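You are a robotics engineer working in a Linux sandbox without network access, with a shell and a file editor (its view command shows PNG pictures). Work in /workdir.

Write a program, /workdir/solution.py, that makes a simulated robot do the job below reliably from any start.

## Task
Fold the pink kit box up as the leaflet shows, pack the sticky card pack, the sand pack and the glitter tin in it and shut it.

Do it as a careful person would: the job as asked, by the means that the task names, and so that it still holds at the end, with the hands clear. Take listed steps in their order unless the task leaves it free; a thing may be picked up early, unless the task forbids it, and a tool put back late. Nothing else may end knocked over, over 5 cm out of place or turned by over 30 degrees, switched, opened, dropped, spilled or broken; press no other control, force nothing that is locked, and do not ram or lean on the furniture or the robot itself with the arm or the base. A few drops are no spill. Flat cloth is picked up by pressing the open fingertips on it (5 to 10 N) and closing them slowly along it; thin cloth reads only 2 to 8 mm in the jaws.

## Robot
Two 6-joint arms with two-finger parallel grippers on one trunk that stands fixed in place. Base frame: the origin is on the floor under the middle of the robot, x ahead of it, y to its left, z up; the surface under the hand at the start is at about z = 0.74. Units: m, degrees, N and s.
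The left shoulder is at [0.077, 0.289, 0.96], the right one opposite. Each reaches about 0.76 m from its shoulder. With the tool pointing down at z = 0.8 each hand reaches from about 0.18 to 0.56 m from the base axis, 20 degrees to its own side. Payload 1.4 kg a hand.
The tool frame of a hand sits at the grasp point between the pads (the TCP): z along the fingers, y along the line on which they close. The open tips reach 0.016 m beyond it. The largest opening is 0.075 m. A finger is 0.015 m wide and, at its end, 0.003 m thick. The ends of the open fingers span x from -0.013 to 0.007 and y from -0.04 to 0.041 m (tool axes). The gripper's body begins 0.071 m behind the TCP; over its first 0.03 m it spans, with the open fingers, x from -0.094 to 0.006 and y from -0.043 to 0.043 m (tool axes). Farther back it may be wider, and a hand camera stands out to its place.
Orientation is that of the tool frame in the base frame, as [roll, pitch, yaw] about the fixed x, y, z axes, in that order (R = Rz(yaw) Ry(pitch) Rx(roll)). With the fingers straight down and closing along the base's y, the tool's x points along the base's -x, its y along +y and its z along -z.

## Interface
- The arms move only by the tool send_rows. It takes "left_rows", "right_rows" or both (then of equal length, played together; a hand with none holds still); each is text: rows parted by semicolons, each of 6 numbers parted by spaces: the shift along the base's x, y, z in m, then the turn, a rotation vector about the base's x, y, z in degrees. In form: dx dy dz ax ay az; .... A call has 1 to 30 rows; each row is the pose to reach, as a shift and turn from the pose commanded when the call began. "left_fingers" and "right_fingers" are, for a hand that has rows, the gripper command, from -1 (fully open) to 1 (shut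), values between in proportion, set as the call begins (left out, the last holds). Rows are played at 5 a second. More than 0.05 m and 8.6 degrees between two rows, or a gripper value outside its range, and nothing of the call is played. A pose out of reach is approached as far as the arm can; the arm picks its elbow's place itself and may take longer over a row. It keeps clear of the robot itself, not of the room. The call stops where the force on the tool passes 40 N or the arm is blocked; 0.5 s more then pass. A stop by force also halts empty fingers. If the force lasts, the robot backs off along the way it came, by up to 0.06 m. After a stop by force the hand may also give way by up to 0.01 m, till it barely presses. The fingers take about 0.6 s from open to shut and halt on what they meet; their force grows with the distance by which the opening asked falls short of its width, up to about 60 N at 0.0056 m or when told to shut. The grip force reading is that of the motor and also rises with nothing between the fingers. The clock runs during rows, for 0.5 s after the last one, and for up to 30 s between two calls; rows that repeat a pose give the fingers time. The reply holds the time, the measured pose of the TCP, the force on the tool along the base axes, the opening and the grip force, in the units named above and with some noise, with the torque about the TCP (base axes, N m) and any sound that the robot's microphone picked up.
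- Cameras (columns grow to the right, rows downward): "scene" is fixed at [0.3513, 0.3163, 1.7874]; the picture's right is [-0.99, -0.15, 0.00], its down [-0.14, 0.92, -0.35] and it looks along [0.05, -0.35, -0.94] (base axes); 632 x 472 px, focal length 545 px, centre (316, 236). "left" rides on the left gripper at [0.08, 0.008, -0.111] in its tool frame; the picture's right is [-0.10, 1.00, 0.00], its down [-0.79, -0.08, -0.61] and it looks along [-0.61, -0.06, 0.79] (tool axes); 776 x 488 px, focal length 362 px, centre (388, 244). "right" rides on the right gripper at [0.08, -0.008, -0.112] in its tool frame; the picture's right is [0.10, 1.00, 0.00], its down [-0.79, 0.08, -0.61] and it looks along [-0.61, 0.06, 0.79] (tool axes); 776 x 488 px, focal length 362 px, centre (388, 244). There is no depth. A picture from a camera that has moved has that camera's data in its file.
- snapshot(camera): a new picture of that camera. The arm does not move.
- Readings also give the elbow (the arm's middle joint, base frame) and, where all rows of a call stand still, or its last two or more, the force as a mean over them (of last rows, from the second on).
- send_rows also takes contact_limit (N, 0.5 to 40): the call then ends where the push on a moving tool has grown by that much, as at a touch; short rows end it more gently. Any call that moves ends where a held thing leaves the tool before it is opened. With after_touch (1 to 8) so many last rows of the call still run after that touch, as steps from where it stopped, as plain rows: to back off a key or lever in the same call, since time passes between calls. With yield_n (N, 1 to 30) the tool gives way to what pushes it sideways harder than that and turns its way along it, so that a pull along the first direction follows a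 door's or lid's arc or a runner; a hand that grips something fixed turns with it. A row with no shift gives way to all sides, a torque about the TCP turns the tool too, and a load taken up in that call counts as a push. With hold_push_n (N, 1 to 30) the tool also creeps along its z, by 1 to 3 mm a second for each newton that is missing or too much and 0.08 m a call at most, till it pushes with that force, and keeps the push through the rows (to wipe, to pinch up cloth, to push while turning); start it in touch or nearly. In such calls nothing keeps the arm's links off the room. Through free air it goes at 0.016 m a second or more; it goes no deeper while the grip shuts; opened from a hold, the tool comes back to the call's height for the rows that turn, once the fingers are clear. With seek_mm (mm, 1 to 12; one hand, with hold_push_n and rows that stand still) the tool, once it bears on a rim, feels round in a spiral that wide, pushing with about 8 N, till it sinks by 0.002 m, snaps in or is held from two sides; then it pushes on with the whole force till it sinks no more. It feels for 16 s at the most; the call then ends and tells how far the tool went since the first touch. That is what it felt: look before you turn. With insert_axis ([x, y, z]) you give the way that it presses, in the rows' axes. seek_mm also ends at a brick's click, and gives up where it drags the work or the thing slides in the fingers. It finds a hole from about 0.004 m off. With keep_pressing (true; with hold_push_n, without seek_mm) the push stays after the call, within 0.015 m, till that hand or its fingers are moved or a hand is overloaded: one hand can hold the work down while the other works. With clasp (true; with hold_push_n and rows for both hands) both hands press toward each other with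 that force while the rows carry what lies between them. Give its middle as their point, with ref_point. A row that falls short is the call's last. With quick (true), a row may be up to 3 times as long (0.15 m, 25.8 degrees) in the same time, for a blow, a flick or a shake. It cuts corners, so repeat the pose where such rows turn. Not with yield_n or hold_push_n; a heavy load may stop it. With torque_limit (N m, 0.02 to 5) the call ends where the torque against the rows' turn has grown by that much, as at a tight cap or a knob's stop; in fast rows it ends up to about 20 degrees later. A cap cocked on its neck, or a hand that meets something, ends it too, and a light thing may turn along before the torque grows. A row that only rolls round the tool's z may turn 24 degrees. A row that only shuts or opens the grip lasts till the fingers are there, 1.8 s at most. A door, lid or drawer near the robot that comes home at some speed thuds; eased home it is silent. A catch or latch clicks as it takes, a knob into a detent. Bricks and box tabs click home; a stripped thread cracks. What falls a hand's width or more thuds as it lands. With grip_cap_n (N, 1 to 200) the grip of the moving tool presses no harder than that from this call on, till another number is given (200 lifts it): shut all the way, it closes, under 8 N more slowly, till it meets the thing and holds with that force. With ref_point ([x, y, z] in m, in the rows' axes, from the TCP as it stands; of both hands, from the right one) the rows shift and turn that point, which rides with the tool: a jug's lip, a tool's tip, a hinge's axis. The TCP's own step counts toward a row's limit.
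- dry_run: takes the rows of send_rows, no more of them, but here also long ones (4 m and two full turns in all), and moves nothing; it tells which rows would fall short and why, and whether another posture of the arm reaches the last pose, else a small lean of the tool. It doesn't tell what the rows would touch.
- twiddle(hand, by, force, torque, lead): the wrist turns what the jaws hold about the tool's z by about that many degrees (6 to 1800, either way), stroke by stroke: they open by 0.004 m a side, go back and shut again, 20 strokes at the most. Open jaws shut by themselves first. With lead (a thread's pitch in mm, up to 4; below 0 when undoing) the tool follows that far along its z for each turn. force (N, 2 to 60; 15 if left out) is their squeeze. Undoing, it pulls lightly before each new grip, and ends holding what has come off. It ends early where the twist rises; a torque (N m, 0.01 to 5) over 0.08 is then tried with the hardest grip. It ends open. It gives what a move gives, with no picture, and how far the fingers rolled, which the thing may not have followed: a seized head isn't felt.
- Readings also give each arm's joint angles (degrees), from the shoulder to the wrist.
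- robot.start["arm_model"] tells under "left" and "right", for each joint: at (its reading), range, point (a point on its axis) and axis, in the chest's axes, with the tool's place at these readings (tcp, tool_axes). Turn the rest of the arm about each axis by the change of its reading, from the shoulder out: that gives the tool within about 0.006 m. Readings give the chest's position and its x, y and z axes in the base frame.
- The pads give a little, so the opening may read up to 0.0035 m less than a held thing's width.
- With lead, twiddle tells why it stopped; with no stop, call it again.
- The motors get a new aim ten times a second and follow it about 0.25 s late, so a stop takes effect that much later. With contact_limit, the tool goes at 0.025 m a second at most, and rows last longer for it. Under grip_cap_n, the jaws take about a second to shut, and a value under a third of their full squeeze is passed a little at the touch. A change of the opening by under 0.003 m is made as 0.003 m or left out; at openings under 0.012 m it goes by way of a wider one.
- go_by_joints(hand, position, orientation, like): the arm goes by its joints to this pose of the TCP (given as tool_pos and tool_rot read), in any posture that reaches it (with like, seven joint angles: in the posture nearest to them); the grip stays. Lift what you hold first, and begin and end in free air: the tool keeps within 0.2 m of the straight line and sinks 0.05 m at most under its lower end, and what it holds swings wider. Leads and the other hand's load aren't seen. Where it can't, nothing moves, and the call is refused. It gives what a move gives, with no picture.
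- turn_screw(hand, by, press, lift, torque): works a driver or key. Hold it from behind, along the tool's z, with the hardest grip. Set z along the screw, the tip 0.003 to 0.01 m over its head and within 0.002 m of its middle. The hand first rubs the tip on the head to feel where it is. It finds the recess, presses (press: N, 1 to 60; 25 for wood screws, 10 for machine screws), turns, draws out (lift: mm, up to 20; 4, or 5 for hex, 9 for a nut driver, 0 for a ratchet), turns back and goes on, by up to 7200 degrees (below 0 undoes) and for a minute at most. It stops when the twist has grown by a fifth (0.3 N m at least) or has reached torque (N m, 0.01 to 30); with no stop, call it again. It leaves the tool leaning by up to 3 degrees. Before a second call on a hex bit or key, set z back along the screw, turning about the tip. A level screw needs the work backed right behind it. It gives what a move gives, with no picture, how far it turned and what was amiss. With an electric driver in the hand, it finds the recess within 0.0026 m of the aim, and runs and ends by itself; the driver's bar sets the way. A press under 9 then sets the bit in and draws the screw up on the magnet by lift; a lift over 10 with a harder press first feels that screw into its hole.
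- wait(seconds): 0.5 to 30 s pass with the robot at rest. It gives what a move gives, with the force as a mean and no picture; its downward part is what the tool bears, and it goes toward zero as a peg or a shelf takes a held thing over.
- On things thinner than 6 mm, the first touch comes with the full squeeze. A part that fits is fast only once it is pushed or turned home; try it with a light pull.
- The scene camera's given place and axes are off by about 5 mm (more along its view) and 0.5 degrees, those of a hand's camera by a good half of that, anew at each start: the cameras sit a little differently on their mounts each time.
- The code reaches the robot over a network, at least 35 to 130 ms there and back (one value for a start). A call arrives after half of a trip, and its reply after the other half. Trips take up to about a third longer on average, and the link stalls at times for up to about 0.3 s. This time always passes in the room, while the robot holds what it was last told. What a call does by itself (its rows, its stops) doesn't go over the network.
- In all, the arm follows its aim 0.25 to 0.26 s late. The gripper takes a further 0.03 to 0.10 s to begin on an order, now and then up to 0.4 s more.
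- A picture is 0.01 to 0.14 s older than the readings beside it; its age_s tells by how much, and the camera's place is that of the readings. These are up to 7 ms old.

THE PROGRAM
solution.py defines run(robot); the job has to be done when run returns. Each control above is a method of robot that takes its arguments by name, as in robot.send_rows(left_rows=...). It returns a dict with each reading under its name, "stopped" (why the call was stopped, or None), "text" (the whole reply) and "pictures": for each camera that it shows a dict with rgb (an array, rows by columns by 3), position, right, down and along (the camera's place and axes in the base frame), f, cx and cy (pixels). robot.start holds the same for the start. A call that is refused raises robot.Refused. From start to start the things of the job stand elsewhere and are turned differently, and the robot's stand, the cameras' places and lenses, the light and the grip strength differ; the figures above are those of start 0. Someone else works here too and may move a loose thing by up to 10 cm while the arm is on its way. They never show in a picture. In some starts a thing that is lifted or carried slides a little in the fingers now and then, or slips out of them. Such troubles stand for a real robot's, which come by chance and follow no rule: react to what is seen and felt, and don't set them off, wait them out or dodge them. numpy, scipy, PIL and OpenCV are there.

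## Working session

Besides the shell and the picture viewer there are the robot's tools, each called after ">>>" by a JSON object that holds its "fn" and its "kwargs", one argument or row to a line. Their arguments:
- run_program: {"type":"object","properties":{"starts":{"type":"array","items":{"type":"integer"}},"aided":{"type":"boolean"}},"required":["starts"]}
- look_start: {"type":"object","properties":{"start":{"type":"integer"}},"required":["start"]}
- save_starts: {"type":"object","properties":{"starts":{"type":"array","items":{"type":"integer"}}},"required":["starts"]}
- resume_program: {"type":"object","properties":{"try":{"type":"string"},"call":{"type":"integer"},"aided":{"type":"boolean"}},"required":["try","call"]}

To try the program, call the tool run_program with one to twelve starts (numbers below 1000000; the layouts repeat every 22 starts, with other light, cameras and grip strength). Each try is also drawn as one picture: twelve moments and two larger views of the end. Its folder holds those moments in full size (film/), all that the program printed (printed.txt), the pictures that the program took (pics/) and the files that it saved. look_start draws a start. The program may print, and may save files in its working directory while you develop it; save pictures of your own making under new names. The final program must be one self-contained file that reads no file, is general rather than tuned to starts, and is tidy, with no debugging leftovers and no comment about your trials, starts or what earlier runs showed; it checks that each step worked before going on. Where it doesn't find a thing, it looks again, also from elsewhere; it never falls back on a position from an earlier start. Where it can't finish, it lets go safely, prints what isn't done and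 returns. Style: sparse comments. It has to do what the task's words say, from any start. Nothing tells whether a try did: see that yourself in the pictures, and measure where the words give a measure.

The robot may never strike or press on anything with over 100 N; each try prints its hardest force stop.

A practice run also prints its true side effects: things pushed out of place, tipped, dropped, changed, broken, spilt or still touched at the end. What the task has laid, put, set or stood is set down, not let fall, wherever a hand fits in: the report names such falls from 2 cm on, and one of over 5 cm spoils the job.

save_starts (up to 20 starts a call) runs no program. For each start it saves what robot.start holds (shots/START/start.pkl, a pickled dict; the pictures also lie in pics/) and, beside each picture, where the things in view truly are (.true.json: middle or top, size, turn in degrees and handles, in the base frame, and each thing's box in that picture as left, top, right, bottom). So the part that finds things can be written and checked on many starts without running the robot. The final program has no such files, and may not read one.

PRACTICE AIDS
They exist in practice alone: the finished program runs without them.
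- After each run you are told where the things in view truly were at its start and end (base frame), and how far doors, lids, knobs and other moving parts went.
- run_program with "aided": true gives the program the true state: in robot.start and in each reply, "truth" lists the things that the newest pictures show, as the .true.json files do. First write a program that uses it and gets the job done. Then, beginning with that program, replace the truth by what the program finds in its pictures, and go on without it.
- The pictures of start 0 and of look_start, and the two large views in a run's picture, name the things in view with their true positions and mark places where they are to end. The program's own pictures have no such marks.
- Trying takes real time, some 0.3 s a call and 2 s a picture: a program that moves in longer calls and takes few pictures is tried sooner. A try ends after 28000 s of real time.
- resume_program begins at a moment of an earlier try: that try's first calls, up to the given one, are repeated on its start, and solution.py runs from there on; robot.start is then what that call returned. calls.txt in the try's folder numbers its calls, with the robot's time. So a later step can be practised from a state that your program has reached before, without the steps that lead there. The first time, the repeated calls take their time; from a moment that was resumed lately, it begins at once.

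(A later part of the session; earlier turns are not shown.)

>>> {"fn": "run_program", "kwargs": {
  "starts": [30,31,34,37,38,40,41,51,65,50,44,39],
  "aided": true
}}

```text
start 30: the program ran to its end; ended at 1007 s after 719 calls; force stops 0; side effects: none; picture: runs/090_start30/film.png
truly, at the start (base frame, m): pink kit box middle [0.433, 0.008, 0.741], turned -87.0 degrees; sticky card pack middle [0.59, -0.171, 0.748], turned -45.0 degrees; pink kit box inside top [0.434, 0.008, 0.743], turned -87.0 degrees; sand pack middle [0.589, 0.255, 0.749], turned -147.0 degrees; glitter tin middle [0.354, 0.317, 0.749], turned -144.0 degrees; pink kit box left front ear middle [0.334, 0.102, 0.741], turned to -0.0 degrees (shut 90.0, open 0.0); pink kit box left side middle [0.428, 0.107, 0.741], turned to -0.0 degrees (shut 90.0, open 0.0); pink kit box right front ear middle [0.343, -0.096, 0.741], turned to -0.0 degrees (shut 90.0, open 0.0); pink kit box inner wall middle [0.29, 0.001, 0.741], turned to -0.0 degrees (shut 90.0, open 0.0); pink kit box wall top middle [0.315, 0.002, 0.741], turned to -0.0 degrees (shut 90.0, open 0.0); pink kit box front wall middle [0.341, 0.003, 0.741], turned to -0.0 degrees (shut 90.0, open 0.0); pink kit box left back ear middle [0.519, 0.111, 0.741], turned to 0.0 degrees (shut 90.0, open 0.0); pink kit box right side middle [0.437, -0.092, 0.741], turned to -0.0 degrees (shut 90.0, open 0.0); pink kit box back wall middle [0.524, 0.012, 0.741], turned to -0.0 degrees (shut 90.0, open 0.0); pink kit box left lid wing middle [0.609, 0.105, 0.741], turned to 0.0 degrees (shut 90.0, open 0.0); pink kit box right back ear middle [0.529, -0.087, 0.741], turned to 0.0 degrees (shut 90.0, open 0.0)
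truly, at the end (base frame, m): pink kit box middle [0.415, -0.003, 0.741], turned -179.0 degrees; pink kit box inside top [0.415, -0.004, 0.743], turned -179.0 degrees; pink kit box wall top middle [0.414, 0.063, 0.787], turned to 79.6 degrees (shut 90.0, open 0.0); pink kit box back wall middle [0.416, -0.073, 0.764], turned to 86.9 degrees (shut 90.0, open 0.0); pink kit box front wall middle [0.413, 0.067, 0.764], turned to 89.5 degrees (shut 90.0, open 0.0); pink kit box lid flap middle [0.414, 0.055, 0.775], turned to 88.7 degrees (shut 90.0, open 0.0); pink kit box right lid wing middle [0.342, -0.008, 0.773], turned to 87.4 degrees (shut 90.0, open 0.0); pink kit box lid middle [0.415, -0.01, 0.79], turned to 90.3 degrees (shut 90.0, open 0.0); pink kit box right side middle [0.338, -0.004, 0.764], turned to 89.1 degrees (shut 90.0, open 0.0); pink kit box left side middle [0.492, -0.001, 0.764], turned to 89.1 degrees (shut 90.0, open 0.0)
truly, parts that move: pink kit box left front ear turns from 90 (shut) to 0 (open) degrees: -0 at the start, -31.9 to 151.8 on the way, 89.6 at the end; pink kit box left side turns from 90 (shut) to 0 (open) degrees: -0 at the start, -0 to 149.6 on the way, 89.1 at the end; pink kit box right front ear turns from 90 (shut) to 0 (open) degrees: -0 at the start, -30.2 to 143.9 on the way, 89.6 at the end; pink kit box inner wall turns from 90 (shut) to 0 (open) degrees: -0 at the start, -0 to 107 on the way, 99.3 at the end; pink kit box wall top turns from 90 (shut) to 0 (open) degrees: -0 at the start, -0 to 94.2 on the way, 79.6 at the end; pink kit box front wall turns from 90 (shut) to 0 (open) degrees: -0 at the start, -0 to 90.6 on the way, 89.5 at the end; pink kit box left back ear turns from 90 (shut) to 0 (open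) degrees: 0 at the start, -32.5 to 161.7 on the way, 90.8 at the end; pink kit box right side turns from 90 (shut) to 0 (open) degrees: -0 at the start, -0 to 149.2 on the way, 89.1 at the end

start 31: the program ran to its end; ended at 1070 s after 753 calls; force stops 0; side effects: none; picture: runs/090_start31/film.png
truly, at the start (base frame, m): pink kit box middle [0.41, 0.013, 0.741], turned -61.0 degrees; sticky card pack middle [0.312, -0.217, 0.748], turned 100.0 degrees; pink kit box inside top [0.411, 0.014, 0.743], turned -61.0 degrees; sand pack middle [0.271, 0.337, 0.749], turned -94.0 degrees; glitter tin middle [0.356, 0.254, 0.749], turned -33.0 degrees; pink kit box inner wall middle [0.284, -0.056, 0.741], turned to 0.0 degrees (shut 90.0, open 0.0); pink kit box wall top middle [0.306, -0.044, 0.741], turned to -0.0 degrees (shut 90.0, open 0.0); pink kit box front wall middle [0.329, -0.031, 0.741], turned to -0.0 degrees (shut 90.0, open 0.0); pink kit box right front ear middle [0.375, -0.119, 0.741], turned to -0.0 degrees (shut 90.0, open 0.0); pink kit box left front ear middle [0.279, 0.054, 0.741], turned to -0.0 degrees (shut 90.0, open 0.0); pink kit box left side middle [0.362, 0.1, 0.741], turned to -0.0 degrees (shut 90.0, open 0.0); pink kit box left back ear middle [0.442, 0.144, 0.741], turned to 0.0 degrees (shut 90.0, open 0.0); pink kit box right side middle [0.457, -0.074, 0.741], turned to -0.0 degrees (shut 90.0, open 0.0); pink kit box left lid wing middle [0.525, 0.178, 0.741], turned to 0.0 degrees (shut 90.0, open 0.0); pink kit box back wall middle [0.49, 0.057, 0.741], turned to -0.0 degrees (shut 90.0, open 0.0); pink kit box right back ear middle [0.537, -0.03, 0.741], turned to 0.0 degrees (shut 90.0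, open 0.0)
truly, at the end (base frame, m): pink kit box middle [0.418, -0.005, 0.741], turned -180.0 degrees; pink kit box inside top [0.418, -0.007, 0.743], turned -180.0 degrees; pink kit box back wall middle [0.419, -0.075, 0.764], turned to 89.8 degrees (shut 90.0, open 0.0); pink kit box wall top middle [0.418, 0.061, 0.787], turned to 83.7 degrees (shut 90.0, open 0.0); pink kit box front wall middle [0.418, 0.064, 0.764], turned to 89.4 degrees (shut 90.0, open 0.0); pink kit box inner wall middle [0.418, 0.057, 0.765], turned to 95.3 degrees (shut 90.0, open 0.0); pink kit box lid middle [0.418, -0.011, 0.784], turned to 92.1 degrees (shut 90.0, open 0.0); pink kit box right lid wing middle [0.346, -0.009, 0.767], turned to 87.6 degrees (shut 90.0, open 0.0); pink kit box right side middle [0.342, -0.006, 0.764], turned to 89.3 degrees (shut 90.0, open 0.0); pink kit box left side middle [0.495, -0.005, 0.764], turned to 89.3 degrees (shut 90.0, open 0.0)
truly, parts that move: pink kit box inner wall turns from 90 (shut) to 0 (open) degrees: 0 at the start, 0 to 106 on the way, 95.3 at the end; pink kit box wall top turns from 90 (shut) to 0 (open) degrees: -0 at the start, -0 to 96.9 on the way, 83.7 at the end; pink kit box front wall turns from 90 (shut) to 0 (open) degrees: -0 at the start, -0 to 90.7 on the way, 89.4 at the end; pink kit box right front ear turns from 90 (shut) to 0 (open) degrees: -0 at the start, -29.7 to 147.9 on the way, 89.6 at the end; pink kit box left front ear turns from 90 (shut) to 0 (open) degrees: -0 at the start, -33 to 142.1 on the way, 89.6 at the end; pink kit box left side turns from 90 (shut) to 0 (open) degrees: -0 at the start, -0 to 150.1 on the way, 89.3 at the end; pink kit box left back ear turns from 90 (shut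) to 0 (open) degrees: 0 at the start, -33.6 to 158.9 on the way, 89.7 at the end; pink kit box right side turns from 90 (shut) to 0 (open) degrees: -0 at the start, -0 to 149.1 on the way, 89.3 at the end

start 34: the program ran to its end; ended at 970 s after 701 calls; force stops 0; side effects: none; picture: runs/090_start34/film.png
truly, at the start (base frame, m): pink kit box middle [0.45, -0.124, 0.741], turned -113.0 degrees; sticky card pack middle [0.282, -0.307, 0.748], turned -76.0 degrees; pink kit box inside top [0.451, -0.125, 0.743], turned -113.0 degrees; sand pack middle [0.43, 0.083, 0.749], turned -114.0 degrees; glitter tin middle [0.268, 0.012, 0.749], turned 13.0 degrees; pink kit box right front ear middle [0.324, -0.178, 0.741], turned to -0.0 degrees (shut 90.0, open 0.0); pink kit box right side middle [0.411, -0.216, 0.741], turned to -0.0 degrees (shut 90.0, open 0.0); pink kit box inner wall middle [0.318, -0.068, 0.741], turned to 0.0 degrees (shut 90.0, open 0.0); pink kit box left front ear middle [0.402, 0.004, 0.741], turned to -0.0 degrees (shut 90.0, open 0.0); pink kit box wall top middle [0.342, -0.078, 0.741], turned to -0.0 degrees (shut 90.0, open 0.0); pink kit box front wall middle [0.366, -0.088, 0.741], turned to -0.0 degrees (shut 90.0, open 0.0); pink kit box right back ear middle [0.495, -0.251, 0.741], turned to 0.0 degrees (shut 90.0, open 0.0); pink kit box left side middle [0.489, -0.033, 0.741], turned to -0.0 degrees (shut 90.0, open 0.0); pink kit box back wall middle [0.534, -0.16, 0.741], turned to -0.0 degrees (shut 90.0, open 0.0); pink kit box right lid wing middle [0.581, -0.277, 0.741], turned to 0.0 degrees (shut 90.0, open 0.0); pink kit box lid middle [0.614, -0.195, 0.741], turned to -0.0 degrees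 (shut 90.0, open 0.0)
truly, at the end (base frame, m): pink kit box middle [0.418, -0.004, 0.741], turned -179.0 degrees; pink kit box inside top [0.418, -0.005, 0.743], turned -179.0 degrees; pink kit box wall top middle [0.417, 0.062, 0.787], turned to 79.7 degrees (shut 90.0, open 0.0); pink kit box front wall middle [0.417, 0.066, 0.764], turned to 89.4 degrees (shut 90.0, open 0.0); pink kit box back wall middle [0.419, -0.074, 0.764], turned to 86.9 degrees (shut 90.0, open 0.0); pink kit box lid flap middle [0.417, 0.054, 0.775], turned to 88.9 degrees (shut 90.0, open 0.0); pink kit box inner wall middle [0.417, 0.059, 0.765], turned to 99.2 degrees (shut 90.0, open 0.0); pink kit box right lid wing middle [0.346, -0.008, 0.773], turned to 87.7 degrees (shut 90.0, open 0.0); pink kit box lid middle [0.418, -0.011, 0.79], turned to 90.0 degrees (shut 90.0, open 0.0); pink kit box right side middle [0.342, -0.005, 0.764], turned to 90.1 degrees (shut 90.0, open 0.0); pink kit box left side middle [0.495, -0.003, 0.764], turned to 89.1 degrees (shut 90.0, open 0.0)
truly, parts that move: pink kit box right front ear turns from 90 (shut) to 0 (open) degrees: -0 at the start, -30.5 to 136.3 on the way, 89.6 at the end; pink kit box right side turns from 90 (shut) to 0 (open) degrees: -0 at the start, -0 to 149.3 on the way, 90.1 at the end; pink kit box inner wall turns from 90 (shut) to 0 (open) degrees: 0 at the start, 0 to 110.1 on the way, 99.2 at the end; pink kit box left front ear turns from 90 (shut) to 0 (open) degrees: -0 at the start, -30.8 to 147.3 on the way, 89.6 at the end; pink kit box wall top turns from 90 (shut) to 0 (open) degrees: -0 at the start, -0 to 94.6 on the way, 79.7 at the end; pink kit box front wall turns from 90 (shut) to 0 (open)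 degrees: -0 at the start, -0.6 to 90.7 on the way, 89.4 at the end; pink kit box right back ear turns from 90 (shut) to 0 (open) degrees: 0 at the start, -31.1 to 160.7 on the way, 89.4 at the end; pink kit box left side turns from 90 (shut) to 0 (open) degrees: -0 at the start, -0 to 149.3 on the way, 89.1 at the end

start 37: the program ran to its end; ended at 936 s after 679 calls; force stops 0; side effects: none; picture: runs/090_start37/film.png
truly, at the start (base frame, m): pink kit box middle [0.498, 0.073, 0.741], turned 99.0 degrees; sticky card pack middle [0.549, -0.206, 0.748], turned -167.0 degrees; pink kit box inside top [0.496, 0.072, 0.743], turned 99.0 degrees; sand pack middle [0.506, 0.365, 0.749], turned -17.0 degrees; glitter tin middle [0.461, 0.267, 0.749], turned 92.0 degrees; pink kit box left lid wing middle [0.333, -0.044, 0.741], turned to 0.0 degrees (shut 90.0, open 0.0); pink kit box left back ear middle [0.424, -0.039, 0.741], turned to 0.0 degrees (shut 90.0, open 0.0); pink kit box lid middle [0.322, 0.045, 0.741], turned to 0.0 degrees (shut 90.0, open 0.0); pink kit box right lid wing middle [0.305, 0.132, 0.741], turned to 0.0 degrees (shut 90.0, open 0.0); pink kit box lid flap middle [0.241, 0.032, 0.741], turned to -0.0 degrees (shut 90.0, open 0.0); pink kit box right back ear middle [0.393, 0.156, 0.741], turned to 0.0 degrees (shut 90.0, open 0.0); pink kit box back wall middle [0.407, 0.058, 0.741], turned to -0.0 degrees (shut 90.0, open 0.0); pink kit box right side middle [0.482, 0.171, 0.741], turned to -0.0 degrees (shut 90.0, open 0.0); pink kit box left side middle [0.514, -0.025, 0.741], turned to -0.0 degrees (shut 90.0, open 0.0); pink kit box right front ear middle [0.576, 0.185, 0.741], turned to -0.0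 degrees (shut 90.0, open 0.0); pink kit box left front ear middle [0.607, -0.01, 0.741], turned to -0.0 degrees (shut 90.0, open 0.0)
truly, at the end (base frame, m): pink kit box inside top [0.41, -0.012, 0.743], turned -180.0 degrees; pink kit box back wall middle [0.41, -0.08, 0.764], turned to 90.3 degrees (shut 90.0, open 0.0); pink kit box wall top middle [0.41, 0.055, 0.787], turned to 80.5 degrees (shut 90.0, open 0.0); pink kit box front wall middle [0.41, 0.059, 0.764], turned to 89.4 degrees (shut 90.0, open 0.0); pink kit box inner wall middle [0.41, 0.052, 0.765], turned to 98.5 degrees (shut 90.0, open 0.0); pink kit box lid flap middle [0.41, 0.048, 0.764], turned to 88.6 degrees (shut 90.0, open 0.0); pink kit box lid middle [0.41, -0.015, 0.784], turned to 91.7 degrees (shut 90.0, open 0.0); pink kit box right lid wing middle [0.337, -0.013, 0.767], turned to 87.6 degrees (shut 90.0, open 0.0); pink kit box right side middle [0.333, -0.011, 0.764], turned to 89.4 degrees (shut 90.0, open 0.0); pink kit box left side middle [0.487, -0.011, 0.764], turned to 89.4 degrees (shut 90.0, open 0.0)
truly, parts that move: pink kit box left lid wing turns from 90 (shut) to 0 (open) degrees: 0 at the start, 0 to 153.8 on the way, 87.6 at the end; pink kit box left back ear turns from 90 (shut) to 0 (open) degrees: 0 at the start, -32.8 to 162.5 on the way, 91.4 at the end; pink kit box lid turns from 90 (shut) to 0 (open) degrees: 0 at the start, -4.3 to 91.7 on the way, 91.7 at the end; pink kit box right lid wing turns from 90 (shut) to 0 (open) degrees: 0 at the start, 0 to 153.9 on the way, 87.6 at the end; pink kit box lid flap turns from 90 (shut) to 0 (open) degrees: -0 at the start, -13.7 to 121.9 on the way, 88.6 at the end; pink kit box right back ear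 turns from 90 (shut) to 0 (open) degrees: 0 at the start, -30.3 to 161.3 on the way, 91.1 at the end; pink kit box back wall turns from 90 (shut) to 0 (open) degrees: -0 at the start, -0.9 to 90.6 on the way, 90.3 at the end; pink kit box right side turns from 90 (shut) to 0 (open) degrees: -0 at the start, -0 to 149.1 on the way, 89.4 at the end

start 38: the program ran to its end; ended at 662 s after 494 calls; force stops 0; side effects: none; picture: runs/090_start38/film.png
truly, at the start (base frame, m): pink kit box middle [0.35, 0.002, 0.741], turned -87.0 degrees; sticky card pack middle [0.296, -0.171, 0.748], turned -22.0 degrees; pink kit box inside top [0.352, 0.002, 0.743], turned -87.0 degrees; sand pack middle [0.27, 0.217, 0.749], turned 164.0 degrees; glitter tin middle [0.36, 0.284, 0.749], turned -146.0 degrees; pink kit box front wall middle [0.259, -0.002, 0.741], turned to -0.0 degrees (shut 90.0, open 0.0); pink kit box right front ear middle [0.261, -0.101, 0.741], turned to -0.0 degrees (shut 90.0, open 0.0); pink kit box wall top middle [0.233, -0.003, 0.741], turned to -0.0 degrees (shut 90.0, open 0.0); pink kit box inner wall middle [0.207, -0.004, 0.741], turned to 0.0 degrees (shut 90.0, open 0.0); pink kit box right side middle [0.355, -0.097, 0.741], turned to -0.0 degrees (shut 90.0, open 0.0); pink kit box left side middle [0.346, 0.101, 0.741], turned to -0.0 degrees (shut 90.0, open 0.0); pink kit box left back ear middle [0.437, 0.105, 0.741], turned to 0.0 degrees (shut 90.0, open 0.0); pink kit box left front ear middle [0.252, 0.097, 0.741], turned to -0.0 degrees (shut 90.0, open 0.0); pink kit box back wall middle [0.442, 0.006, 0.741], turned to -0.0 degrees (shut 90.0, open 0.0); pink kit box right back ear middle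 [0.446, -0.093, 0.741], turned to 0.0 degrees (shut 90.0, open 0.0); pink kit box left lid wing middle [0.527, 0.099, 0.741], turned to 0.0 degrees (shut 90.0, open 0.0)
truly, at the end (base frame, m): pink kit box middle [0.421, -0.02, 0.742], turned 177.0 degrees; sticky card pack middle [0.375, -0.456, 0.748], turned -22.0 degrees; pink kit box inside top [0.421, -0.022, 0.743], turned 177.0 degrees; sand pack middle [0.375, 0.386, 0.749], turned 164.0 degrees; glitter tin middle [0.483, 0.386, 0.749], turned -146.0 degrees; pink kit box lid flap middle [0.407, -0.28, 0.741], turned to 0.0 degrees (shut 90.0, open 0.0); pink kit box right lid wing middle [0.322, -0.196, 0.742], turned to 0.5 degrees (shut 90.0, open 0.0); pink kit box lid middle [0.411, -0.198, 0.742], turned to -0.0 degrees (shut 90.0, open 0.0); pink kit box inner wall middle [0.428, 0.119, 0.761], turned to -0.4 degrees (shut 90.0, open 0.0); pink kit box left lid wing middle [0.5, -0.206, 0.742], turned to 1.3 degrees (shut 90.0, open 0.0); pink kit box right back ear middle [0.364, -0.084, 0.766], turned to 87.9 degrees (shut 90.0, open 0.0); pink kit box back wall middle [0.416, -0.112, 0.742], turned to 0.0 degrees (shut 90.0, open 0.0); pink kit box wall top middle [0.427, 0.097, 0.748], turned to 25.1 degrees (shut 90.0, open 0.0); pink kit box right front ear middle [0.374, 0.055, 0.766], turned to 76.4 degrees (shut 90.0, open 0.0); pink kit box left back ear middle [0.47, -0.088, 0.766], turned to 92.1 degrees (shut 90.0, open 0.0); pink kit box front wall middle [0.426, 0.071, 0.744], turned to 6.0 degrees (shut 90.0, open 0.0)
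truly, parts that move: pink kit box front wall turns from 90 (shut) to 0 (open) degrees: -0 at the start, -0 to 8.3 on the way, 6 at the end; pink kit box right front ear turns from 90 (shut) to 0 (open) degrees: -0 at the start, -29.2 to 132.4 on the way, 76.4 at the end; pink kit box wall top turns from 90 (shut) to 0 (open) degrees: -0 at the start, -0 to 27.5 on the way, 25.1 at the end; pink kit box inner wall turns from 90 (shut) to 0 (open) degrees: 0 at the start, -0.9 to 3.2 on the way, -0.4 at the end; pink kit box right side turns from 90 (shut) to 0 (open) degrees: -0 at the start, -0 to 149 on the way, 85.2 at the end; pink kit box left side turns from 90 (shut) to 0 (open) degrees: -0 at the start, -0 to 150.1 on the way, 85.7 at the end; pink kit box left back ear turns from 90 (shut) to 0 (open) degrees: 0 at the start, -34.4 to 163.2 on the way, 92.1 at the end; pink kit box left front ear turns from 90 (shut) to 0 (open) degrees: -0 at the start, -33.9 to 140.8 on the way, 79.4 at the end

start 40: the program ran to its end; ended at 798 s after 556 calls; force stops 0; side effects: none; picture: runs/090_start40/film.png
truly, at the start (base frame, m): pink kit box middle [0.361, -0.016, 0.741], turned -93.0 degrees; sticky card pack middle [0.449, -0.207, 0.748], turned -98.0 degrees; pink kit box inside top [0.362, -0.016, 0.743], turned -93.0 degrees; sand pack middle [0.411, 0.198, 0.749], turned 11.0 degrees; glitter tin middle [0.61, 0.144, 0.749], turned 32.0 degrees; pink kit box left side middle [0.366, 0.083, 0.741], turned to -0.0 degrees (shut 90.0, open 0.0); pink kit box left front ear middle [0.272, 0.088, 0.741], turned to -0.0 degrees (shut 90.0, open 0.0); pink kit box right front ear middle [0.261, -0.11, 0.741], turned to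 -0.0 degrees (shut 90.0, open 0.0); pink kit box left back ear middle [0.457, 0.077, 0.741], turned to 0.0 degrees (shut 90.0, open 0.0); pink kit box front wall middle [0.269, -0.011, 0.741], turned to -0.0 degrees (shut 90.0, open 0.0); pink kit box wall top middle [0.243, -0.01, 0.741], turned to -0.0 degrees (shut 90.0, open 0.0); pink kit box inner wall middle [0.218, -0.008, 0.741], turned to 0.0 degrees (shut 90.0, open 0.0); pink kit box right side middle [0.355, -0.115, 0.741], turned to -0.0 degrees (shut 90.0, open 0.0); pink kit box back wall middle [0.452, -0.022, 0.741], turned to -0.0 degrees (shut 90.0, open 0.0); pink kit box left lid wing middle [0.547, 0.062, 0.741], turned to 0.0 degrees (shut 90.0, open 0.0); pink kit box right back ear middle [0.446, -0.12, 0.741], turned to 0.0 degrees (shut 90.0, open 0.0)
truly, at the end (base frame, m): pink kit box middle [0.432, -0.017, 0.741], turned 179.0 degrees; sticky card pack middle [0.455, -0.002, 0.751], turned 179.0 degrees; pink kit box inside top [0.432, -0.019, 0.743], turned 179.0 degrees; sand pack middle [0.392, -0.022, 0.752], turned -91.0 degrees; glitter tin middle [0.457, -0.055, 0.752], turned -27.0 degrees; pink kit box lid flap middle [0.427, -0.277, 0.741], turned to -0.0 degrees (shut 90.0, open 0.0); pink kit box right lid wing middle [0.339, -0.196, 0.742], turned to 1.3 degrees (shut 90.0, open 0.0); pink kit box lid middle [0.428, -0.195, 0.741], turned to 0.0 degrees (shut 90.0, open 0.0); pink kit box right back ear middle [0.379, -0.083, 0.764], turned to 88.2 degrees (shut 90.0, open 0.0); pink kit box left lid wing middle [0.517, -0.2, 0.742], turned to 0.4 degrees (shut 90.0, open 0.0); pink kit box back wall middle [0.43, -0.109, 0.741], turned to 0.0 degrees (shut 90.0,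 open 0.0); pink kit box left back ear middle [0.482, -0.089, 0.764], turned to 77.4 degrees (shut 90.0, open 0.0); pink kit box wall top middle [0.433, 0.049, 0.787], turned to 80.0 degrees (shut 90.0, open 0.0); pink kit box front wall middle [0.433, 0.052, 0.764], turned to 89.5 degrees (shut 90.0, open 0.0); pink kit box inner wall middle [0.433, 0.045, 0.765], turned to 98.9 degrees (shut 90.0, open 0.0); pink kit box right side middle [0.355, -0.016, 0.764], turned to 89.6 degrees (shut 90.0, open 0.0)
truly, parts that move: pink kit box left side turns from 90 (shut) to 0 (open) degrees: -0 at the start, -0 to 150.7 on the way, 88.8 at the end; pink kit box left front ear turns from 90 (shut) to 0 (open) degrees: -0 at the start, -36.2 to 148 on the way, 89.6 at the end; pink kit box right front ear turns from 90 (shut) to 0 (open) degrees: -0 at the start, -30.1 to 143.9 on the way, 89.6 at the end; pink kit box left back ear turns from 90 (shut) to 0 (open) degrees: 0 at the start, -36.8 to 158.9 on the way, 77.4 at the end; pink kit box front wall turns from 90 (shut) to 0 (open) degrees: -0 at the start, -0 to 90.6 on the way, 89.5 at the end; pink kit box wall top turns from 90 (shut) to 0 (open) degrees: -0 at the start, -0 to 94.6 on the way, 80 at the end; pink kit box inner wall turns from 90 (shut) to 0 (open) degrees: 0 at the start, 0 to 110.1 on the way, 98.9 at the end; pink kit box right side turns from 90 (shut) to 0 (open) degrees: -0 at the start, -0 to 149.2 on the way, 89.6 at the end

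start 41: the program ran to its end; ended at 1028 s after 730 calls; force stops 0; side effects: none; picture: runs/090_start41/film.png
truly, at the start (base frame, m): pink kit box middle [0.377, -0.002, 0.741], turned -74.0 degrees; sticky card pack middle [0.371, -0.21, 0.748], turned -102.0 degrees; pink kit box inside top [0.378, -0.001, 0.743], turned -74.0 degrees; sand pack middle [0.326, 0.308, 0.749], turned 114.0 degrees; glitter tin middle [0.574, 0.26, 0.749], turned -136.0 degrees; pink kit box left side middle [0.35, 0.093, 0.741], turned to -0.0 degrees (shut 90.0, open 0.0); pink kit box left front ear middle [0.259, 0.067, 0.741], turned to -0.0 degrees (shut 90.0, open 0.0); pink kit box inner wall middle [0.239, -0.041, 0.741], turned to 0.0 degrees (shut 90.0, open 0.0); pink kit box wall top middle [0.264, -0.034, 0.741], turned to -0.0 degrees (shut 90.0, open 0.0); pink kit box front wall middle [0.288, -0.027, 0.741], turned to -0.0 degrees (shut 90.0, open 0.0); pink kit box right front ear middle [0.313, -0.123, 0.741], turned to -0.0 degrees (shut 90.0, open 0.0); pink kit box left back ear middle [0.437, 0.118, 0.741], turned to 0.0 degrees (shut 90.0, open 0.0); pink kit box right side middle [0.404, -0.097, 0.741], turned to -0.0 degrees (shut 90.0, open 0.0); pink kit box back wall middle [0.465, 0.023, 0.741], turned to -0.0 degrees (shut 90.0, open 0.0); pink kit box left lid wing middle [0.526, 0.133, 0.741], turned to 0.0 degrees (shut 90.0, open 0.0); pink kit box right back ear middle [0.491, -0.072, 0.741], turned to 0.0 degrees (shut 90.0, open 0.0)
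truly, at the end (base frame, m): pink kit box inside top [0.416, -0.012, 0.743], turned -179.0 degrees; pink kit box wall top middle [0.415, 0.056, 0.787], turned to 79.4 degrees (shut 90.0, open 0.0); pink kit box back wall middle [0.417, -0.079, 0.764], turned to 90.5 degrees (shut 90.0, open 0.0); pink kit box front wall middle [0.414, 0.059, 0.764], turned to 89.5 degrees (shut 90.0, open 0.0); pink kit box inner wall middle [0.415, 0.052, 0.766], turned to 99.5 degrees (shut 90.0, open 0.0); pink kit box right lid wing middle [0.343, -0.013, 0.768], turned to 87.7 degrees (shut 90.0, open 0.0); pink kit box lid middle [0.416, -0.014, 0.785], turned to 91.2 degrees (shut 90.0, open 0.0); pink kit box right side middle [0.339, -0.011, 0.764], turned to 90.0 degrees (shut 90.0, open 0.0); pink kit box left side middle [0.492, -0.009, 0.764], turned to 89.3 degrees (shut 90.0, open 0.0)
truly, parts that move: pink kit box left side turns from 90 (shut) to 0 (open) degrees: -0 at the start, -0 to 149.9 on the way, 89.3 at the end; pink kit box left front ear turns from 90 (shut) to 0 (open) degrees: -0 at the start, -32.9 to 146.2 on the way, 89.6 at the end; pink kit box inner wall turns from 90 (shut) to 0 (open) degrees: 0 at the start, 0 to 110.3 on the way, 99.5 at the end; pink kit box wall top turns from 90 (shut) to 0 (open) degrees: -0 at the start, -0 to 94.1 on the way, 79.4 at the end; pink kit box front wall turns from 90 (shut) to 0 (open) degrees: -0 at the start, -0 to 90.7 on the way, 89.5 at the end; pink kit box right front ear turns from 90 (shut) to 0 (open) degrees: -0 at the start, -28.6 to 144.7 on the way, 89.6 at the end; pink kit box left back ear turns from 90 (shut) to 0 (open) degrees: 0 at the start, -33.5 to 158.5 on the way, 90 at the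 end; pink kit box right side turns from 90 (shut) to 0 (open) degrees: -0 at the start, -0 to 148.8 on the way, 90 at the end

start 51: the program ran to its end; ended at 740 s after 542 calls; force stops 0; side effects: none; picture: runs/090_start51/film.png
truly, at the start (base frame, m): pink kit box middle [0.505, -0.118, 0.741], turned -10.0 degrees; sticky card pack middle [0.493, -0.405, 0.748], turned -63.0 degrees; pink kit box inside top [0.505, -0.116, 0.743], turned -10.0 degrees; sand pack middle [0.333, 0.137, 0.749], turned 91.0 degrees; glitter tin middle [0.612, 0.231, 0.749], turned 137.0 degrees; pink kit box left front ear middle [0.391, -0.193, 0.741], turned to -0.0 degrees (shut 90.0, open 0.0); pink kit box left side middle [0.408, -0.1, 0.741], turned to -0.0 degrees (shut 90.0, open 0.0); pink kit box front wall middle [0.489, -0.208, 0.741], turned to -0.0 degrees (shut 90.0, open 0.0); pink kit box wall top middle [0.484, -0.234, 0.741], turned to -0.0 degrees (shut 90.0, open 0.0); pink kit box left lid wing middle [0.45, 0.076, 0.741], turned to 0.0 degrees (shut 90.0, open 0.0); pink kit box inner wall middle [0.479, -0.259, 0.741], turned to 0.0 degrees (shut 90.0, open 0.0); pink kit box left back ear middle [0.424, -0.01, 0.741], turned to 0.0 degrees (shut 90.0, open 0.0); pink kit box back wall middle [0.522, -0.028, 0.741], turned to -0.0 degrees (shut 90.0, open 0.0); pink kit box lid middle [0.537, 0.057, 0.741], turned to 0.0 degrees (shut 90.0, open 0.0); pink kit box right front ear middle [0.585, -0.228, 0.741], turned to -0.0 degrees (shut 90.0, open 0.0); pink kit box lid flap middle [0.552, 0.138, 0.741], turned to 0.0 degrees (shut 90.0, open 0.0)
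truly, at the end (base frame, m): pink kit box middle [0.413, -0.019, 0.742], turned 180.0 degrees; sticky card pack middle [0.369, -0.457, 0.748], turned -63.0 degrees; pink kit box inside top [0.413, -0.02, 0.743], turned 180.0 degrees; glitter tin middle [0.484, 0.38, 0.749], turned 138.0 degrees; pink kit box lid flap middle [0.413, -0.279, 0.742], turned to 0.1 degrees (shut 90.0, open 0.0); pink kit box right lid wing middle [0.324, -0.199, 0.742], turned to 0.4 degrees (shut 90.0, open 0.0); pink kit box lid middle [0.413, -0.197, 0.742], turned to -0.0 degrees (shut 90.0, open 0.0); pink kit box inner wall middle [0.413, 0.12, 0.76], turned to -0.4 degrees (shut 90.0, open 0.0); pink kit box right back ear middle [0.36, -0.087, 0.766], turned to 82.4 degrees (shut 90.0, open 0.0); pink kit box left lid wing middle [0.502, -0.2, 0.742], turned to 1.3 degrees (shut 90.0, open 0.0); pink kit box wall top middle [0.413, 0.098, 0.747], turned to 27.6 degrees (shut 90.0, open 0.0); pink kit box back wall middle [0.413, -0.11, 0.742], turned to -0.0 degrees (shut 90.0, open 0.0); pink kit box right front ear middle [0.362, 0.055, 0.766], turned to 73.8 degrees (shut 90.0, open 0.0); pink kit box front wall middle [0.413, 0.073, 0.743], turned to 4.3 degrees (shut 90.0, open 0.0); pink kit box left back ear middle [0.466, -0.083, 0.766], turned to 93.6 degrees (shut 90.0, open 0.0); pink kit box left front ear middle [0.463, 0.051, 0.766], turned to 82.3 degrees (shut 90.0, open 0.0)
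truly, parts that move: pink kit box left front ear turns from 90 (shut) to 0 (open) degrees: -0 at the start, -31.4 to 145.4 on the way, 82.3 at the end; pink kit box left side turns from 90 (shut) to 0 (open) degrees: -0 at the start, -0 to 149.6 on the way, 85.5 at the end; pink kit box front wall turns from 90 (shut) to 0 (open) degrees: -0 at the start, -0.9 to 8.1 on the way, 4.3 at the end; pink kit box wall top turns from 90 (shut) to 0 (open) degrees: -0 at the start, -0 to 27.7 on the way, 27.6 at the end; pink kit box left lid wing turns from 90 (shut) to 0 (open) degrees: 0 at the start, 0 to 4 on the way, 1.3 at the end; pink kit box inner wall turns from 90 (shut) to 0 (open) degrees: 0 at the start, -0.9 to 3.4 on the way, -0.4 at the end; pink kit box left back ear turns from 90 (shut) to 0 (open) degrees: 0 at the start, -32 to 165.8 on the way, 93.6 at the end; pink kit box back wall turns from 90 (shut) to 0 (open) degrees: -0 at the start, -0.6 to 9.6 on the way, -0 at the end

start 65: the program ran to its end; ended at 693 s after 504 calls; force stops 0; side effects: none; picture: runs/090_start65/film.png
truly, at the start (base frame, m): pink kit box middle [0.31, -0.125, 0.741], turned -78.0 degrees; sticky card pack middle [0.353, -0.371, 0.748], turned -47.0 degrees; pink kit box inside top [0.312, -0.124, 0.743], turned -78.0 degrees; sand pack middle [0.407, 0.087, 0.749], turned 9.0 degrees; glitter tin middle [0.265, 0.144, 0.749], turned 59.0 degrees; pink kit box right side middle [0.33, -0.222, 0.741], turned to -0.0 degrees (shut 90.0, open 0.0); pink kit box right back ear middle [0.419, -0.203, 0.741], turned to 0.0 degrees (shut 90.0, open 0.0); pink kit box right front ear middle [0.238, -0.241, 0.741], turned to -0.0 degrees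 (shut 90.0, open 0.0); pink kit box back wall middle [0.4, -0.106, 0.741], turned to -0.0 degrees (shut 90.0, open 0.0); pink kit box front wall middle [0.22, -0.143, 0.741], turned to -0.0 degrees (shut 90.0, open 0.0); pink kit box wall top middle [0.195, -0.148, 0.741], turned to -0.0 degrees (shut 90.0, open 0.0); pink kit box right lid wing middle [0.505, -0.176, 0.741], turned to 0.0 degrees (shut 90.0, open 0.0); pink kit box inner wall middle [0.17, -0.154, 0.741], turned to -0.0 degrees (shut 90.0, open 0.0); pink kit box left side middle [0.29, -0.028, 0.741], turned to 0.0 degrees (shut 90.0, open 0.0); pink kit box lid middle [0.485, -0.089, 0.741], turned to -0.0 degrees (shut 90.0, open 0.0); pink kit box left back ear middle [0.38, -0.01, 0.741], turned to 0.0 degrees (shut 90.0, open 0.0)
truly, at the end (base frame, m): pink kit box middle [0.434, -0.01, 0.742], turned 177.0 degrees; pink kit box inside top [0.434, -0.011, 0.743], turned 177.0 degrees; glitter tin middle [0.49, 0.391, 0.749], turned 89.0 degrees; pink kit box lid flap middle [0.422, -0.269, 0.742], turned to -0.0 degrees (shut 90.0, open 0.0); pink kit box right lid wing middle [0.337, -0.186, 0.742], turned to 0.4 degrees (shut 90.0, open 0.0); pink kit box lid middle [0.426, -0.188, 0.742], turned to 0.0 degrees (shut 90.0, open 0.0); pink kit box inner wall middle [0.44, 0.129, 0.758], turned to -0.5 degrees (shut 90.0, open 0.0); pink kit box left lid wing middle [0.514, -0.194, 0.742], turned to 1.3 degrees (shut 90.0, open 0.0); pink kit box right back ear middle [0.378, -0.075, 0.766], turned to 83.8 degrees (shut 90.0, open 0.0); pink kit box back wall middle [0.43, -0.101, 0.741], turned to -0.0 degrees (shut 90.0, open 0.0); pink kit box wall top middle [0.439, 0.107, 0.744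], turned to 32.7 degrees (shut 90.0, open 0.0); pink kit box right front ear middle [0.386, 0.068, 0.766], turned to 70.4 degrees (shut 90.0, open 0.0); pink kit box front wall middle [0.438, 0.082, 0.742], turned to 0.8 degrees (shut 90.0, open 0.0); pink kit box left back ear middle [0.483, -0.077, 0.766], turned to 91.2 degrees (shut 90.0, open 0.0); pink kit box left front ear middle [0.487, 0.059, 0.766], turned to 79.7 degrees (shut 90.0, open 0.0); pink kit box right side middle [0.356, -0.006, 0.764], turned to 85.3 degrees (shut 90.0, open 0.0)
truly, parts that move: pink kit box right side turns from 90 (shut) to 0 (open) degrees: -0 at the start, -0 to 149.4 on the way, 85.3 at the end; pink kit box right back ear turns from 90 (shut) to 0 (open) degrees: 0 at the start, -31.6 to 148.5 on the way, 83.8 at the end; pink kit box right front ear turns from 90 (shut) to 0 (open) degrees: -0 at the start, -31 to 125.7 on the way, 70.4 at the end; pink kit box back wall turns from 90 (shut) to 0 (open) degrees: -0 at the start, -0.6 to 10.1 on the way, -0 at the end; pink kit box front wall turns from 90 (shut) to 0 (open) degrees: -0 at the start, -0.8 to 6.7 on the way, 0.8 at the end; pink kit box wall top turns from 90 (shut) to 0 (open) degrees: -0 at the start, -0 to 32.7 on the way, 32.7 at the end; pink kit box right lid wing turns from 90 (shut) to 0 (open) degrees: 0 at the start, 0 to 0.4 on the way, 0.4 at the end; pink kit box inner wall turns from 90 (shut) to 0 (open) degrees: -0 at the start, -0.9 to 2.7 on the way, -0.5 at the end

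start 50: the program ran to its end; ended at 1115 s after 749 calls; force stops 0; side effects: none; picture: runs/090_start50/film.png
truly, at the start (base frame, m): pink kit box middle [0.474, -0.116, 0.741], turned -41.0 degrees; sticky card pack middle [0.48, -0.355, 0.748], turned 121.0 degrees; pink kit box inside top [0.475, -0.115, 0.743], turned -41.0 degrees; sand pack middle [0.592, 0.297, 0.749], turned -63.0 degrees; glitter tin middle [0.394, 0.239, 0.749], turned 86.0 degrees; pink kit box left front ear middle [0.338, -0.123, 0.741], turned to -0.0 degrees (shut 90.0, open 0.0); pink kit box inner wall middle [0.381, -0.224, 0.741], turned to 0.0 degrees (shut 90.0, open 0.0); pink kit box wall top middle [0.397, -0.205, 0.741], turned to -0.0 degrees (shut 90.0, open 0.0); pink kit box front wall middle [0.414, -0.185, 0.741], turned to -0.0 degrees (shut 90.0, open 0.0); pink kit box left side middle [0.399, -0.051, 0.741], turned to -0.0 degrees (shut 90.0, open 0.0); pink kit box left back ear middle [0.459, 0.018, 0.741], turned to 0.0 degrees (shut 90.0, open 0.0); pink kit box right front ear middle [0.488, -0.252, 0.741], turned to -0.0 degrees (shut 90.0, open 0.0); pink kit box left lid wing middle [0.525, 0.079, 0.741], turned to 0.0 degrees (shut 90.0, open 0.0); pink kit box right side middle [0.549, -0.181, 0.741], turned to -0.0 degrees (shut 90.0, open 0.0); pink kit box back wall middle [0.534, -0.046, 0.741], turned to -0.0 degrees (shut 90.0, open 0.0); pink kit box lid middle [0.591, 0.019, 0.741], turned to 0.0 degrees (shut 90.0, open 0.0)
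truly, at the end (base frame, m): pink kit box middle [0.415, -0.007, 0.741], turned -180.0 degrees; pink kit box inside top [0.415, -0.009, 0.743], turned -180.0 degrees; pink kit box back wall middle [0.415, -0.078, 0.764], turned to 87.1 degrees (shut 90.0, open 0.0); pink kit box wall top middle [0.414, 0.059, 0.787], turned to 80.7 degrees (shut 90.0, open 0.0); pink kit box front wall middle [0.414, 0.062, 0.764], turned to 89.4 degrees (shut 90.0, open 0.0); pink kit box inner wall middle [0.414, 0.055, 0.765], turned to 98.3 degrees (shut 90.0, open 0.0); pink kit box lid flap middle [0.414, 0.05, 0.771], turned to 87.5 degrees (shut 90.0, open 0.0); pink kit box lid middle [0.415, -0.015, 0.788], turned to 91.8 degrees (shut 90.0, open 0.0); pink kit box right lid wing middle [0.342, -0.012, 0.771], turned to 87.5 degrees (shut 90.0, open 0.0); pink kit box right side middle [0.338, -0.008, 0.764], turned to 89.2 degrees (shut 90.0, open 0.0); pink kit box left side middle [0.492, -0.007, 0.764], turned to 89.2 degrees (shut 90.0, open 0.0)
truly, parts that move: pink kit box left front ear turns from 90 (shut) to 0 (open) degrees: -0 at the start, -33.9 to 146.7 on the way, 89.6 at the end; pink kit box inner wall turns from 90 (shut) to 0 (open) degrees: 0 at the start, 0 to 110.2 on the way, 98.3 at the end; pink kit box wall top turns from 90 (shut) to 0 (open) degrees: -0 at the start, -0 to 95.3 on the way, 80.7 at the end; pink kit box front wall turns from 90 (shut) to 0 (open) degrees: -0 at the start, -0.2 to 90.6 on the way, 89.4 at the end; pink kit box left side turns from 90 (shut) to 0 (open) degrees: -0 at the start, -0 to 150.1 on the way, 89.2 at the end; pink kit box left back ear turns from 90 (shut) to 0 (open) degrees: 0 at the start, -34.5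 to 160.7 on the way, 90.9 at the end; pink kit box right front ear turns from 90 (shut) to 0 (open) degrees: -0 at the start, -29.1 to 146 on the way, 89.6 at the end; pink kit box left lid wing turns from 90 (shut) to 0 (open) degrees: 0 at the start, 0 to 154.3 on the way, 87.9 at the end

start 44: the program ran to its end; ended at 754 s after 537 calls; force stops 0; side effects: none; picture: runs/090_start44/film.png
truly, at the start (base frame, m): pink kit box middle [0.51, -0.084, 0.741], turned -17.0 degrees; sticky card pack middle [0.283, -0.243, 0.748], turned 75.0 degrees; pink kit box inside top [0.51, -0.083, 0.743], turned -17.0 degrees; sand pack middle [0.356, 0.245, 0.749], turned -153.0 degrees; glitter tin middle [0.323, 0.147, 0.749], turned -90.0 degrees; pink kit box left front ear middle [0.387, -0.145, 0.741], turned to -0.0 degrees (shut 90.0, open 0.0); pink kit box inner wall middle [0.467, -0.221, 0.741], turned to 0.0 degrees (shut 90.0, open 0.0); pink kit box wall top middle [0.475, -0.197, 0.741], turned to -0.0 degrees (shut 90.0, open 0.0); pink kit box front wall middle [0.482, -0.172, 0.741], turned to -0.0 degrees (shut 90.0, open 0.0); pink kit box left side middle [0.415, -0.055, 0.741], turned to -0.0 degrees (shut 90.0, open 0.0); pink kit box left lid wing middle [0.479, 0.115, 0.741], turned to 0.0 degrees (shut 90.0, open 0.0); pink kit box left back ear middle [0.443, 0.032, 0.741], turned to 0.0 degrees (shut 90.0, open 0.0); pink kit box right front ear middle [0.576, -0.204, 0.741], turned to -0.0 degrees (shut 90.0, open 0.0); pink kit box lid middle [0.563, 0.086, 0.741], turned to 0.0 degrees (shut 90.0, open 0.0); pink kit box lid flap middle [0.587, 0.164, 0.741], turned to 0.0 degrees (shut 90.0, open 0.0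); pink kit box back wall middle [0.537, 0.003, 0.741], turned to -0.0 degrees (shut 90.0, open 0.0)
truly, at the end (base frame, m): pink kit box middle [0.423, -0.016, 0.742], turned 180.0 degrees; sticky card pack middle [0.382, -0.455, 0.748], turned 74.0 degrees; pink kit box inside top [0.423, -0.018, 0.743], turned 180.0 degrees; sand pack middle [0.381, 0.389, 0.749], turned -153.0 degrees; glitter tin middle [0.49, 0.388, 0.749], turned -89.0 degrees; pink kit box lid flap middle [0.421, -0.277, 0.742], turned to 0.1 degrees (shut 90.0, open 0.0); pink kit box right lid wing middle [0.333, -0.197, 0.742], turned to 1.3 degrees (shut 90.0, open 0.0); pink kit box lid middle [0.422, -0.195, 0.741], turned to 0.0 degrees (shut 90.0, open 0.0); pink kit box inner wall middle [0.424, 0.122, 0.759], turned to -0.6 degrees (shut 90.0, open 0.0); pink kit box right back ear middle [0.369, -0.083, 0.766], turned to 87.5 degrees (shut 90.0, open 0.0); pink kit box left lid wing middle [0.51, -0.198, 0.742], turned to 0.6 degrees (shut 90.0, open 0.0); pink kit box back wall middle [0.422, -0.108, 0.741], turned to -0.0 degrees (shut 90.0, open 0.0); pink kit box wall top middle [0.424, 0.101, 0.746], turned to 27.8 degrees (shut 90.0, open 0.0); pink kit box right front ear middle [0.372, 0.057, 0.766], turned to 74.9 degrees (shut 90.0, open 0.0); pink kit box left back ear middle [0.476, -0.082, 0.766], turned to 92.4 degrees (shut 90.0, open 0.0); pink kit box front wall middle [0.423, 0.075, 0.743], turned to 3.8 degrees (shut 90.0, open 0.0)
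truly, parts that move: pink kit box left front ear turns from 90 (shut) to 0 (open) degrees: -0 at the start, -32.9 to 140.8 on the way, 79.7 at the end; pink kit box inner wall turns from 90 (shut) to 0 (open) degrees: 0 at the start, -0.9 to 3.2 on the way, -0.6 at the end; pink kit box wall top turns from 90 (shut) to 0 (open) degrees: -0 at the start, -0 to 27.8 on the way, 27.8 at the end; pink kit box front wall turns from 90 (shut) to 0 (open) degrees: -0 at the start, -0 to 7.4 on the way, 3.8 at the end; pink kit box left side turns from 90 (shut) to 0 (open) degrees: -0 at the start, -0 to 149.9 on the way, 83.9 at the end; pink kit box left lid wing turns from 90 (shut) to 0 (open) degrees: 0 at the start, 0 to 0.6 on the way, 0.6 at the end; pink kit box left back ear turns from 90 (shut) to 0 (open) degrees: 0 at the start, -33.5 to 164.1 on the way, 92.4 at the end; pink kit box right front ear turns from 90 (shut) to 0 (open) degrees: -0 at the start, -31.4 to 133.2 on the way, 74.9 at the end

start 39: the program ran to its end; ended at 386 s after 259 calls; force stops 0; side effects: none; picture: runs/090_start39/film.png
truly, at the start (base frame, m): pink kit box middle [0.483, -0.165, 0.741], turned -11.0 degrees; sticky card pack middle [0.376, -0.447, 0.748], turned -148.0 degrees; pink kit box inside top [0.483, -0.163, 0.743], turned -11.0 degrees; sand pack middle [0.451, 0.235, 0.749], turned -87.0 degrees; glitter tin middle [0.524, 0.25, 0.749], turned -32.0 degrees; pink kit box left front ear middle [0.367, -0.238, 0.741], turned to -0.0 degrees (shut 90.0, open 0.0); pink kit box left lid wing middle [0.432, 0.03, 0.741], turned to 0.0 degrees (shut 90.0, open 0.0); pink kit box left side middle [0.386, -0.145, 0.741], turned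 to -0.0 degrees (shut 90.0, open 0.0); pink kit box left back ear middle [0.404, -0.056, 0.741], turned to 0.0 degrees (shut 90.0, open 0.0); pink kit box front wall middle [0.465, -0.255, 0.741], turned to -0.0 degrees (shut 90.0, open 0.0); pink kit box wall top middle [0.46, -0.28, 0.741], turned to -0.0 degrees (shut 90.0, open 0.0); pink kit box inner wall middle [0.455, -0.305, 0.741], turned to 0.0 degrees (shut 90.0, open 0.0); pink kit box lid middle [0.518, 0.01, 0.741], turned to 0.0 degrees (shut 90.0, open 0.0); pink kit box lid flap middle [0.534, 0.09, 0.741], turned to 0.0 degrees (shut 90.0, open 0.0); pink kit box back wall middle [0.501, -0.075, 0.741], turned to -0.0 degrees (shut 90.0, open 0.0); pink kit box right front ear middle [0.562, -0.277, 0.741], turned to -0.0 degrees (shut 90.0, open 0.0)
truly, at the end (base frame, m): pink kit box middle [0.433, -0.062, 0.742], turned -42.0 degrees; sticky card pack middle [0.376, -0.447, 0.748], turned -148.0 degrees; pink kit box inside top [0.435, -0.061, 0.743], turned -42.0 degrees; glitter tin middle [0.495, 0.383, 0.749], turned -33.0 degrees; pink kit box right front ear middle [0.441, -0.195, 0.755], turned to 0.0 degrees (shut 90.0, open 0.0); pink kit box inner wall middle [0.338, -0.168, 0.742], turned to -0.0 degrees (shut 90.0, open 0.0); pink kit box wall top middle [0.355, -0.15, 0.742], turned to -0.0 degrees (shut 90.0, open 0.0); pink kit box front wall middle [0.372, -0.13, 0.742], turned to 0.3 degrees (shut 90.0, open 0.0); pink kit box left lid wing middle [0.488, 0.132, 0.742], turned to 1.4 degrees (shut 90.0, open 0.0); pink kit box right side middle [0.504, -0.125, 0.756], turned to 38.4 degrees (shut 90.0, open 0.0); pink kit box left back ear middle [0.422, 0.071, 0.748],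 turned to 1.0 degrees (shut 90.0, open 0.0); pink kit box left front ear middle [0.298, -0.067, 0.748], turned to 0.4 degrees (shut 90.0, open 0.0); pink kit box left side middle [0.36, 0.004, 0.748], turned to 15.9 degrees (shut 90.0, open 0.0); pink kit box lid middle [0.553, 0.071, 0.742], turned to -0.0 degrees (shut 90.0, open 0.0); pink kit box lid flap middle [0.607, 0.132, 0.742], turned to 0.0 degrees (shut 90.0, open 0.0); pink kit box right back ear middle [0.564, -0.057, 0.755], turned to 0.0 degrees (shut 90.0, open 0.0)
truly, parts that move: pink kit box left front ear turns from 90 (shut) to 0 (open) degrees: -0 at the start, -0 to 0.4 on the way, 0.4 at the end; pink kit box left lid wing turns from 90 (shut) to 0 (open) degrees: 0 at the start, 0 to 3.7 on the way, 1.4 at the end; pink kit box left side turns from 90 (shut) to 0 (open) degrees: -0 at the start, -0 to 33.4 on the way, 15.9 at the end; pink kit box left back ear turns from 90 (shut) to 0 (open) degrees: 0 at the start, 0 to 1 on the way, 1 at the end; pink kit box front wall turns from 90 (shut) to 0 (open) degrees: -0 at the start, -0 to 1.5 on the way, 0.3 at the end; pink kit box wall top turns from 90 (shut) to 0 (open) degrees: -0 at the start, -0 to -0 on the way, -0 at the end; pink kit box inner wall turns from 90 (shut) to 0 (open) degrees: 0 at the start, 0 to 0 on the way, -0 at the end; pink kit box lid turns from 90 (shut) to 0 (open) degrees: 0 at the start, 0 to 4.2 on the way, -0 at the end
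```

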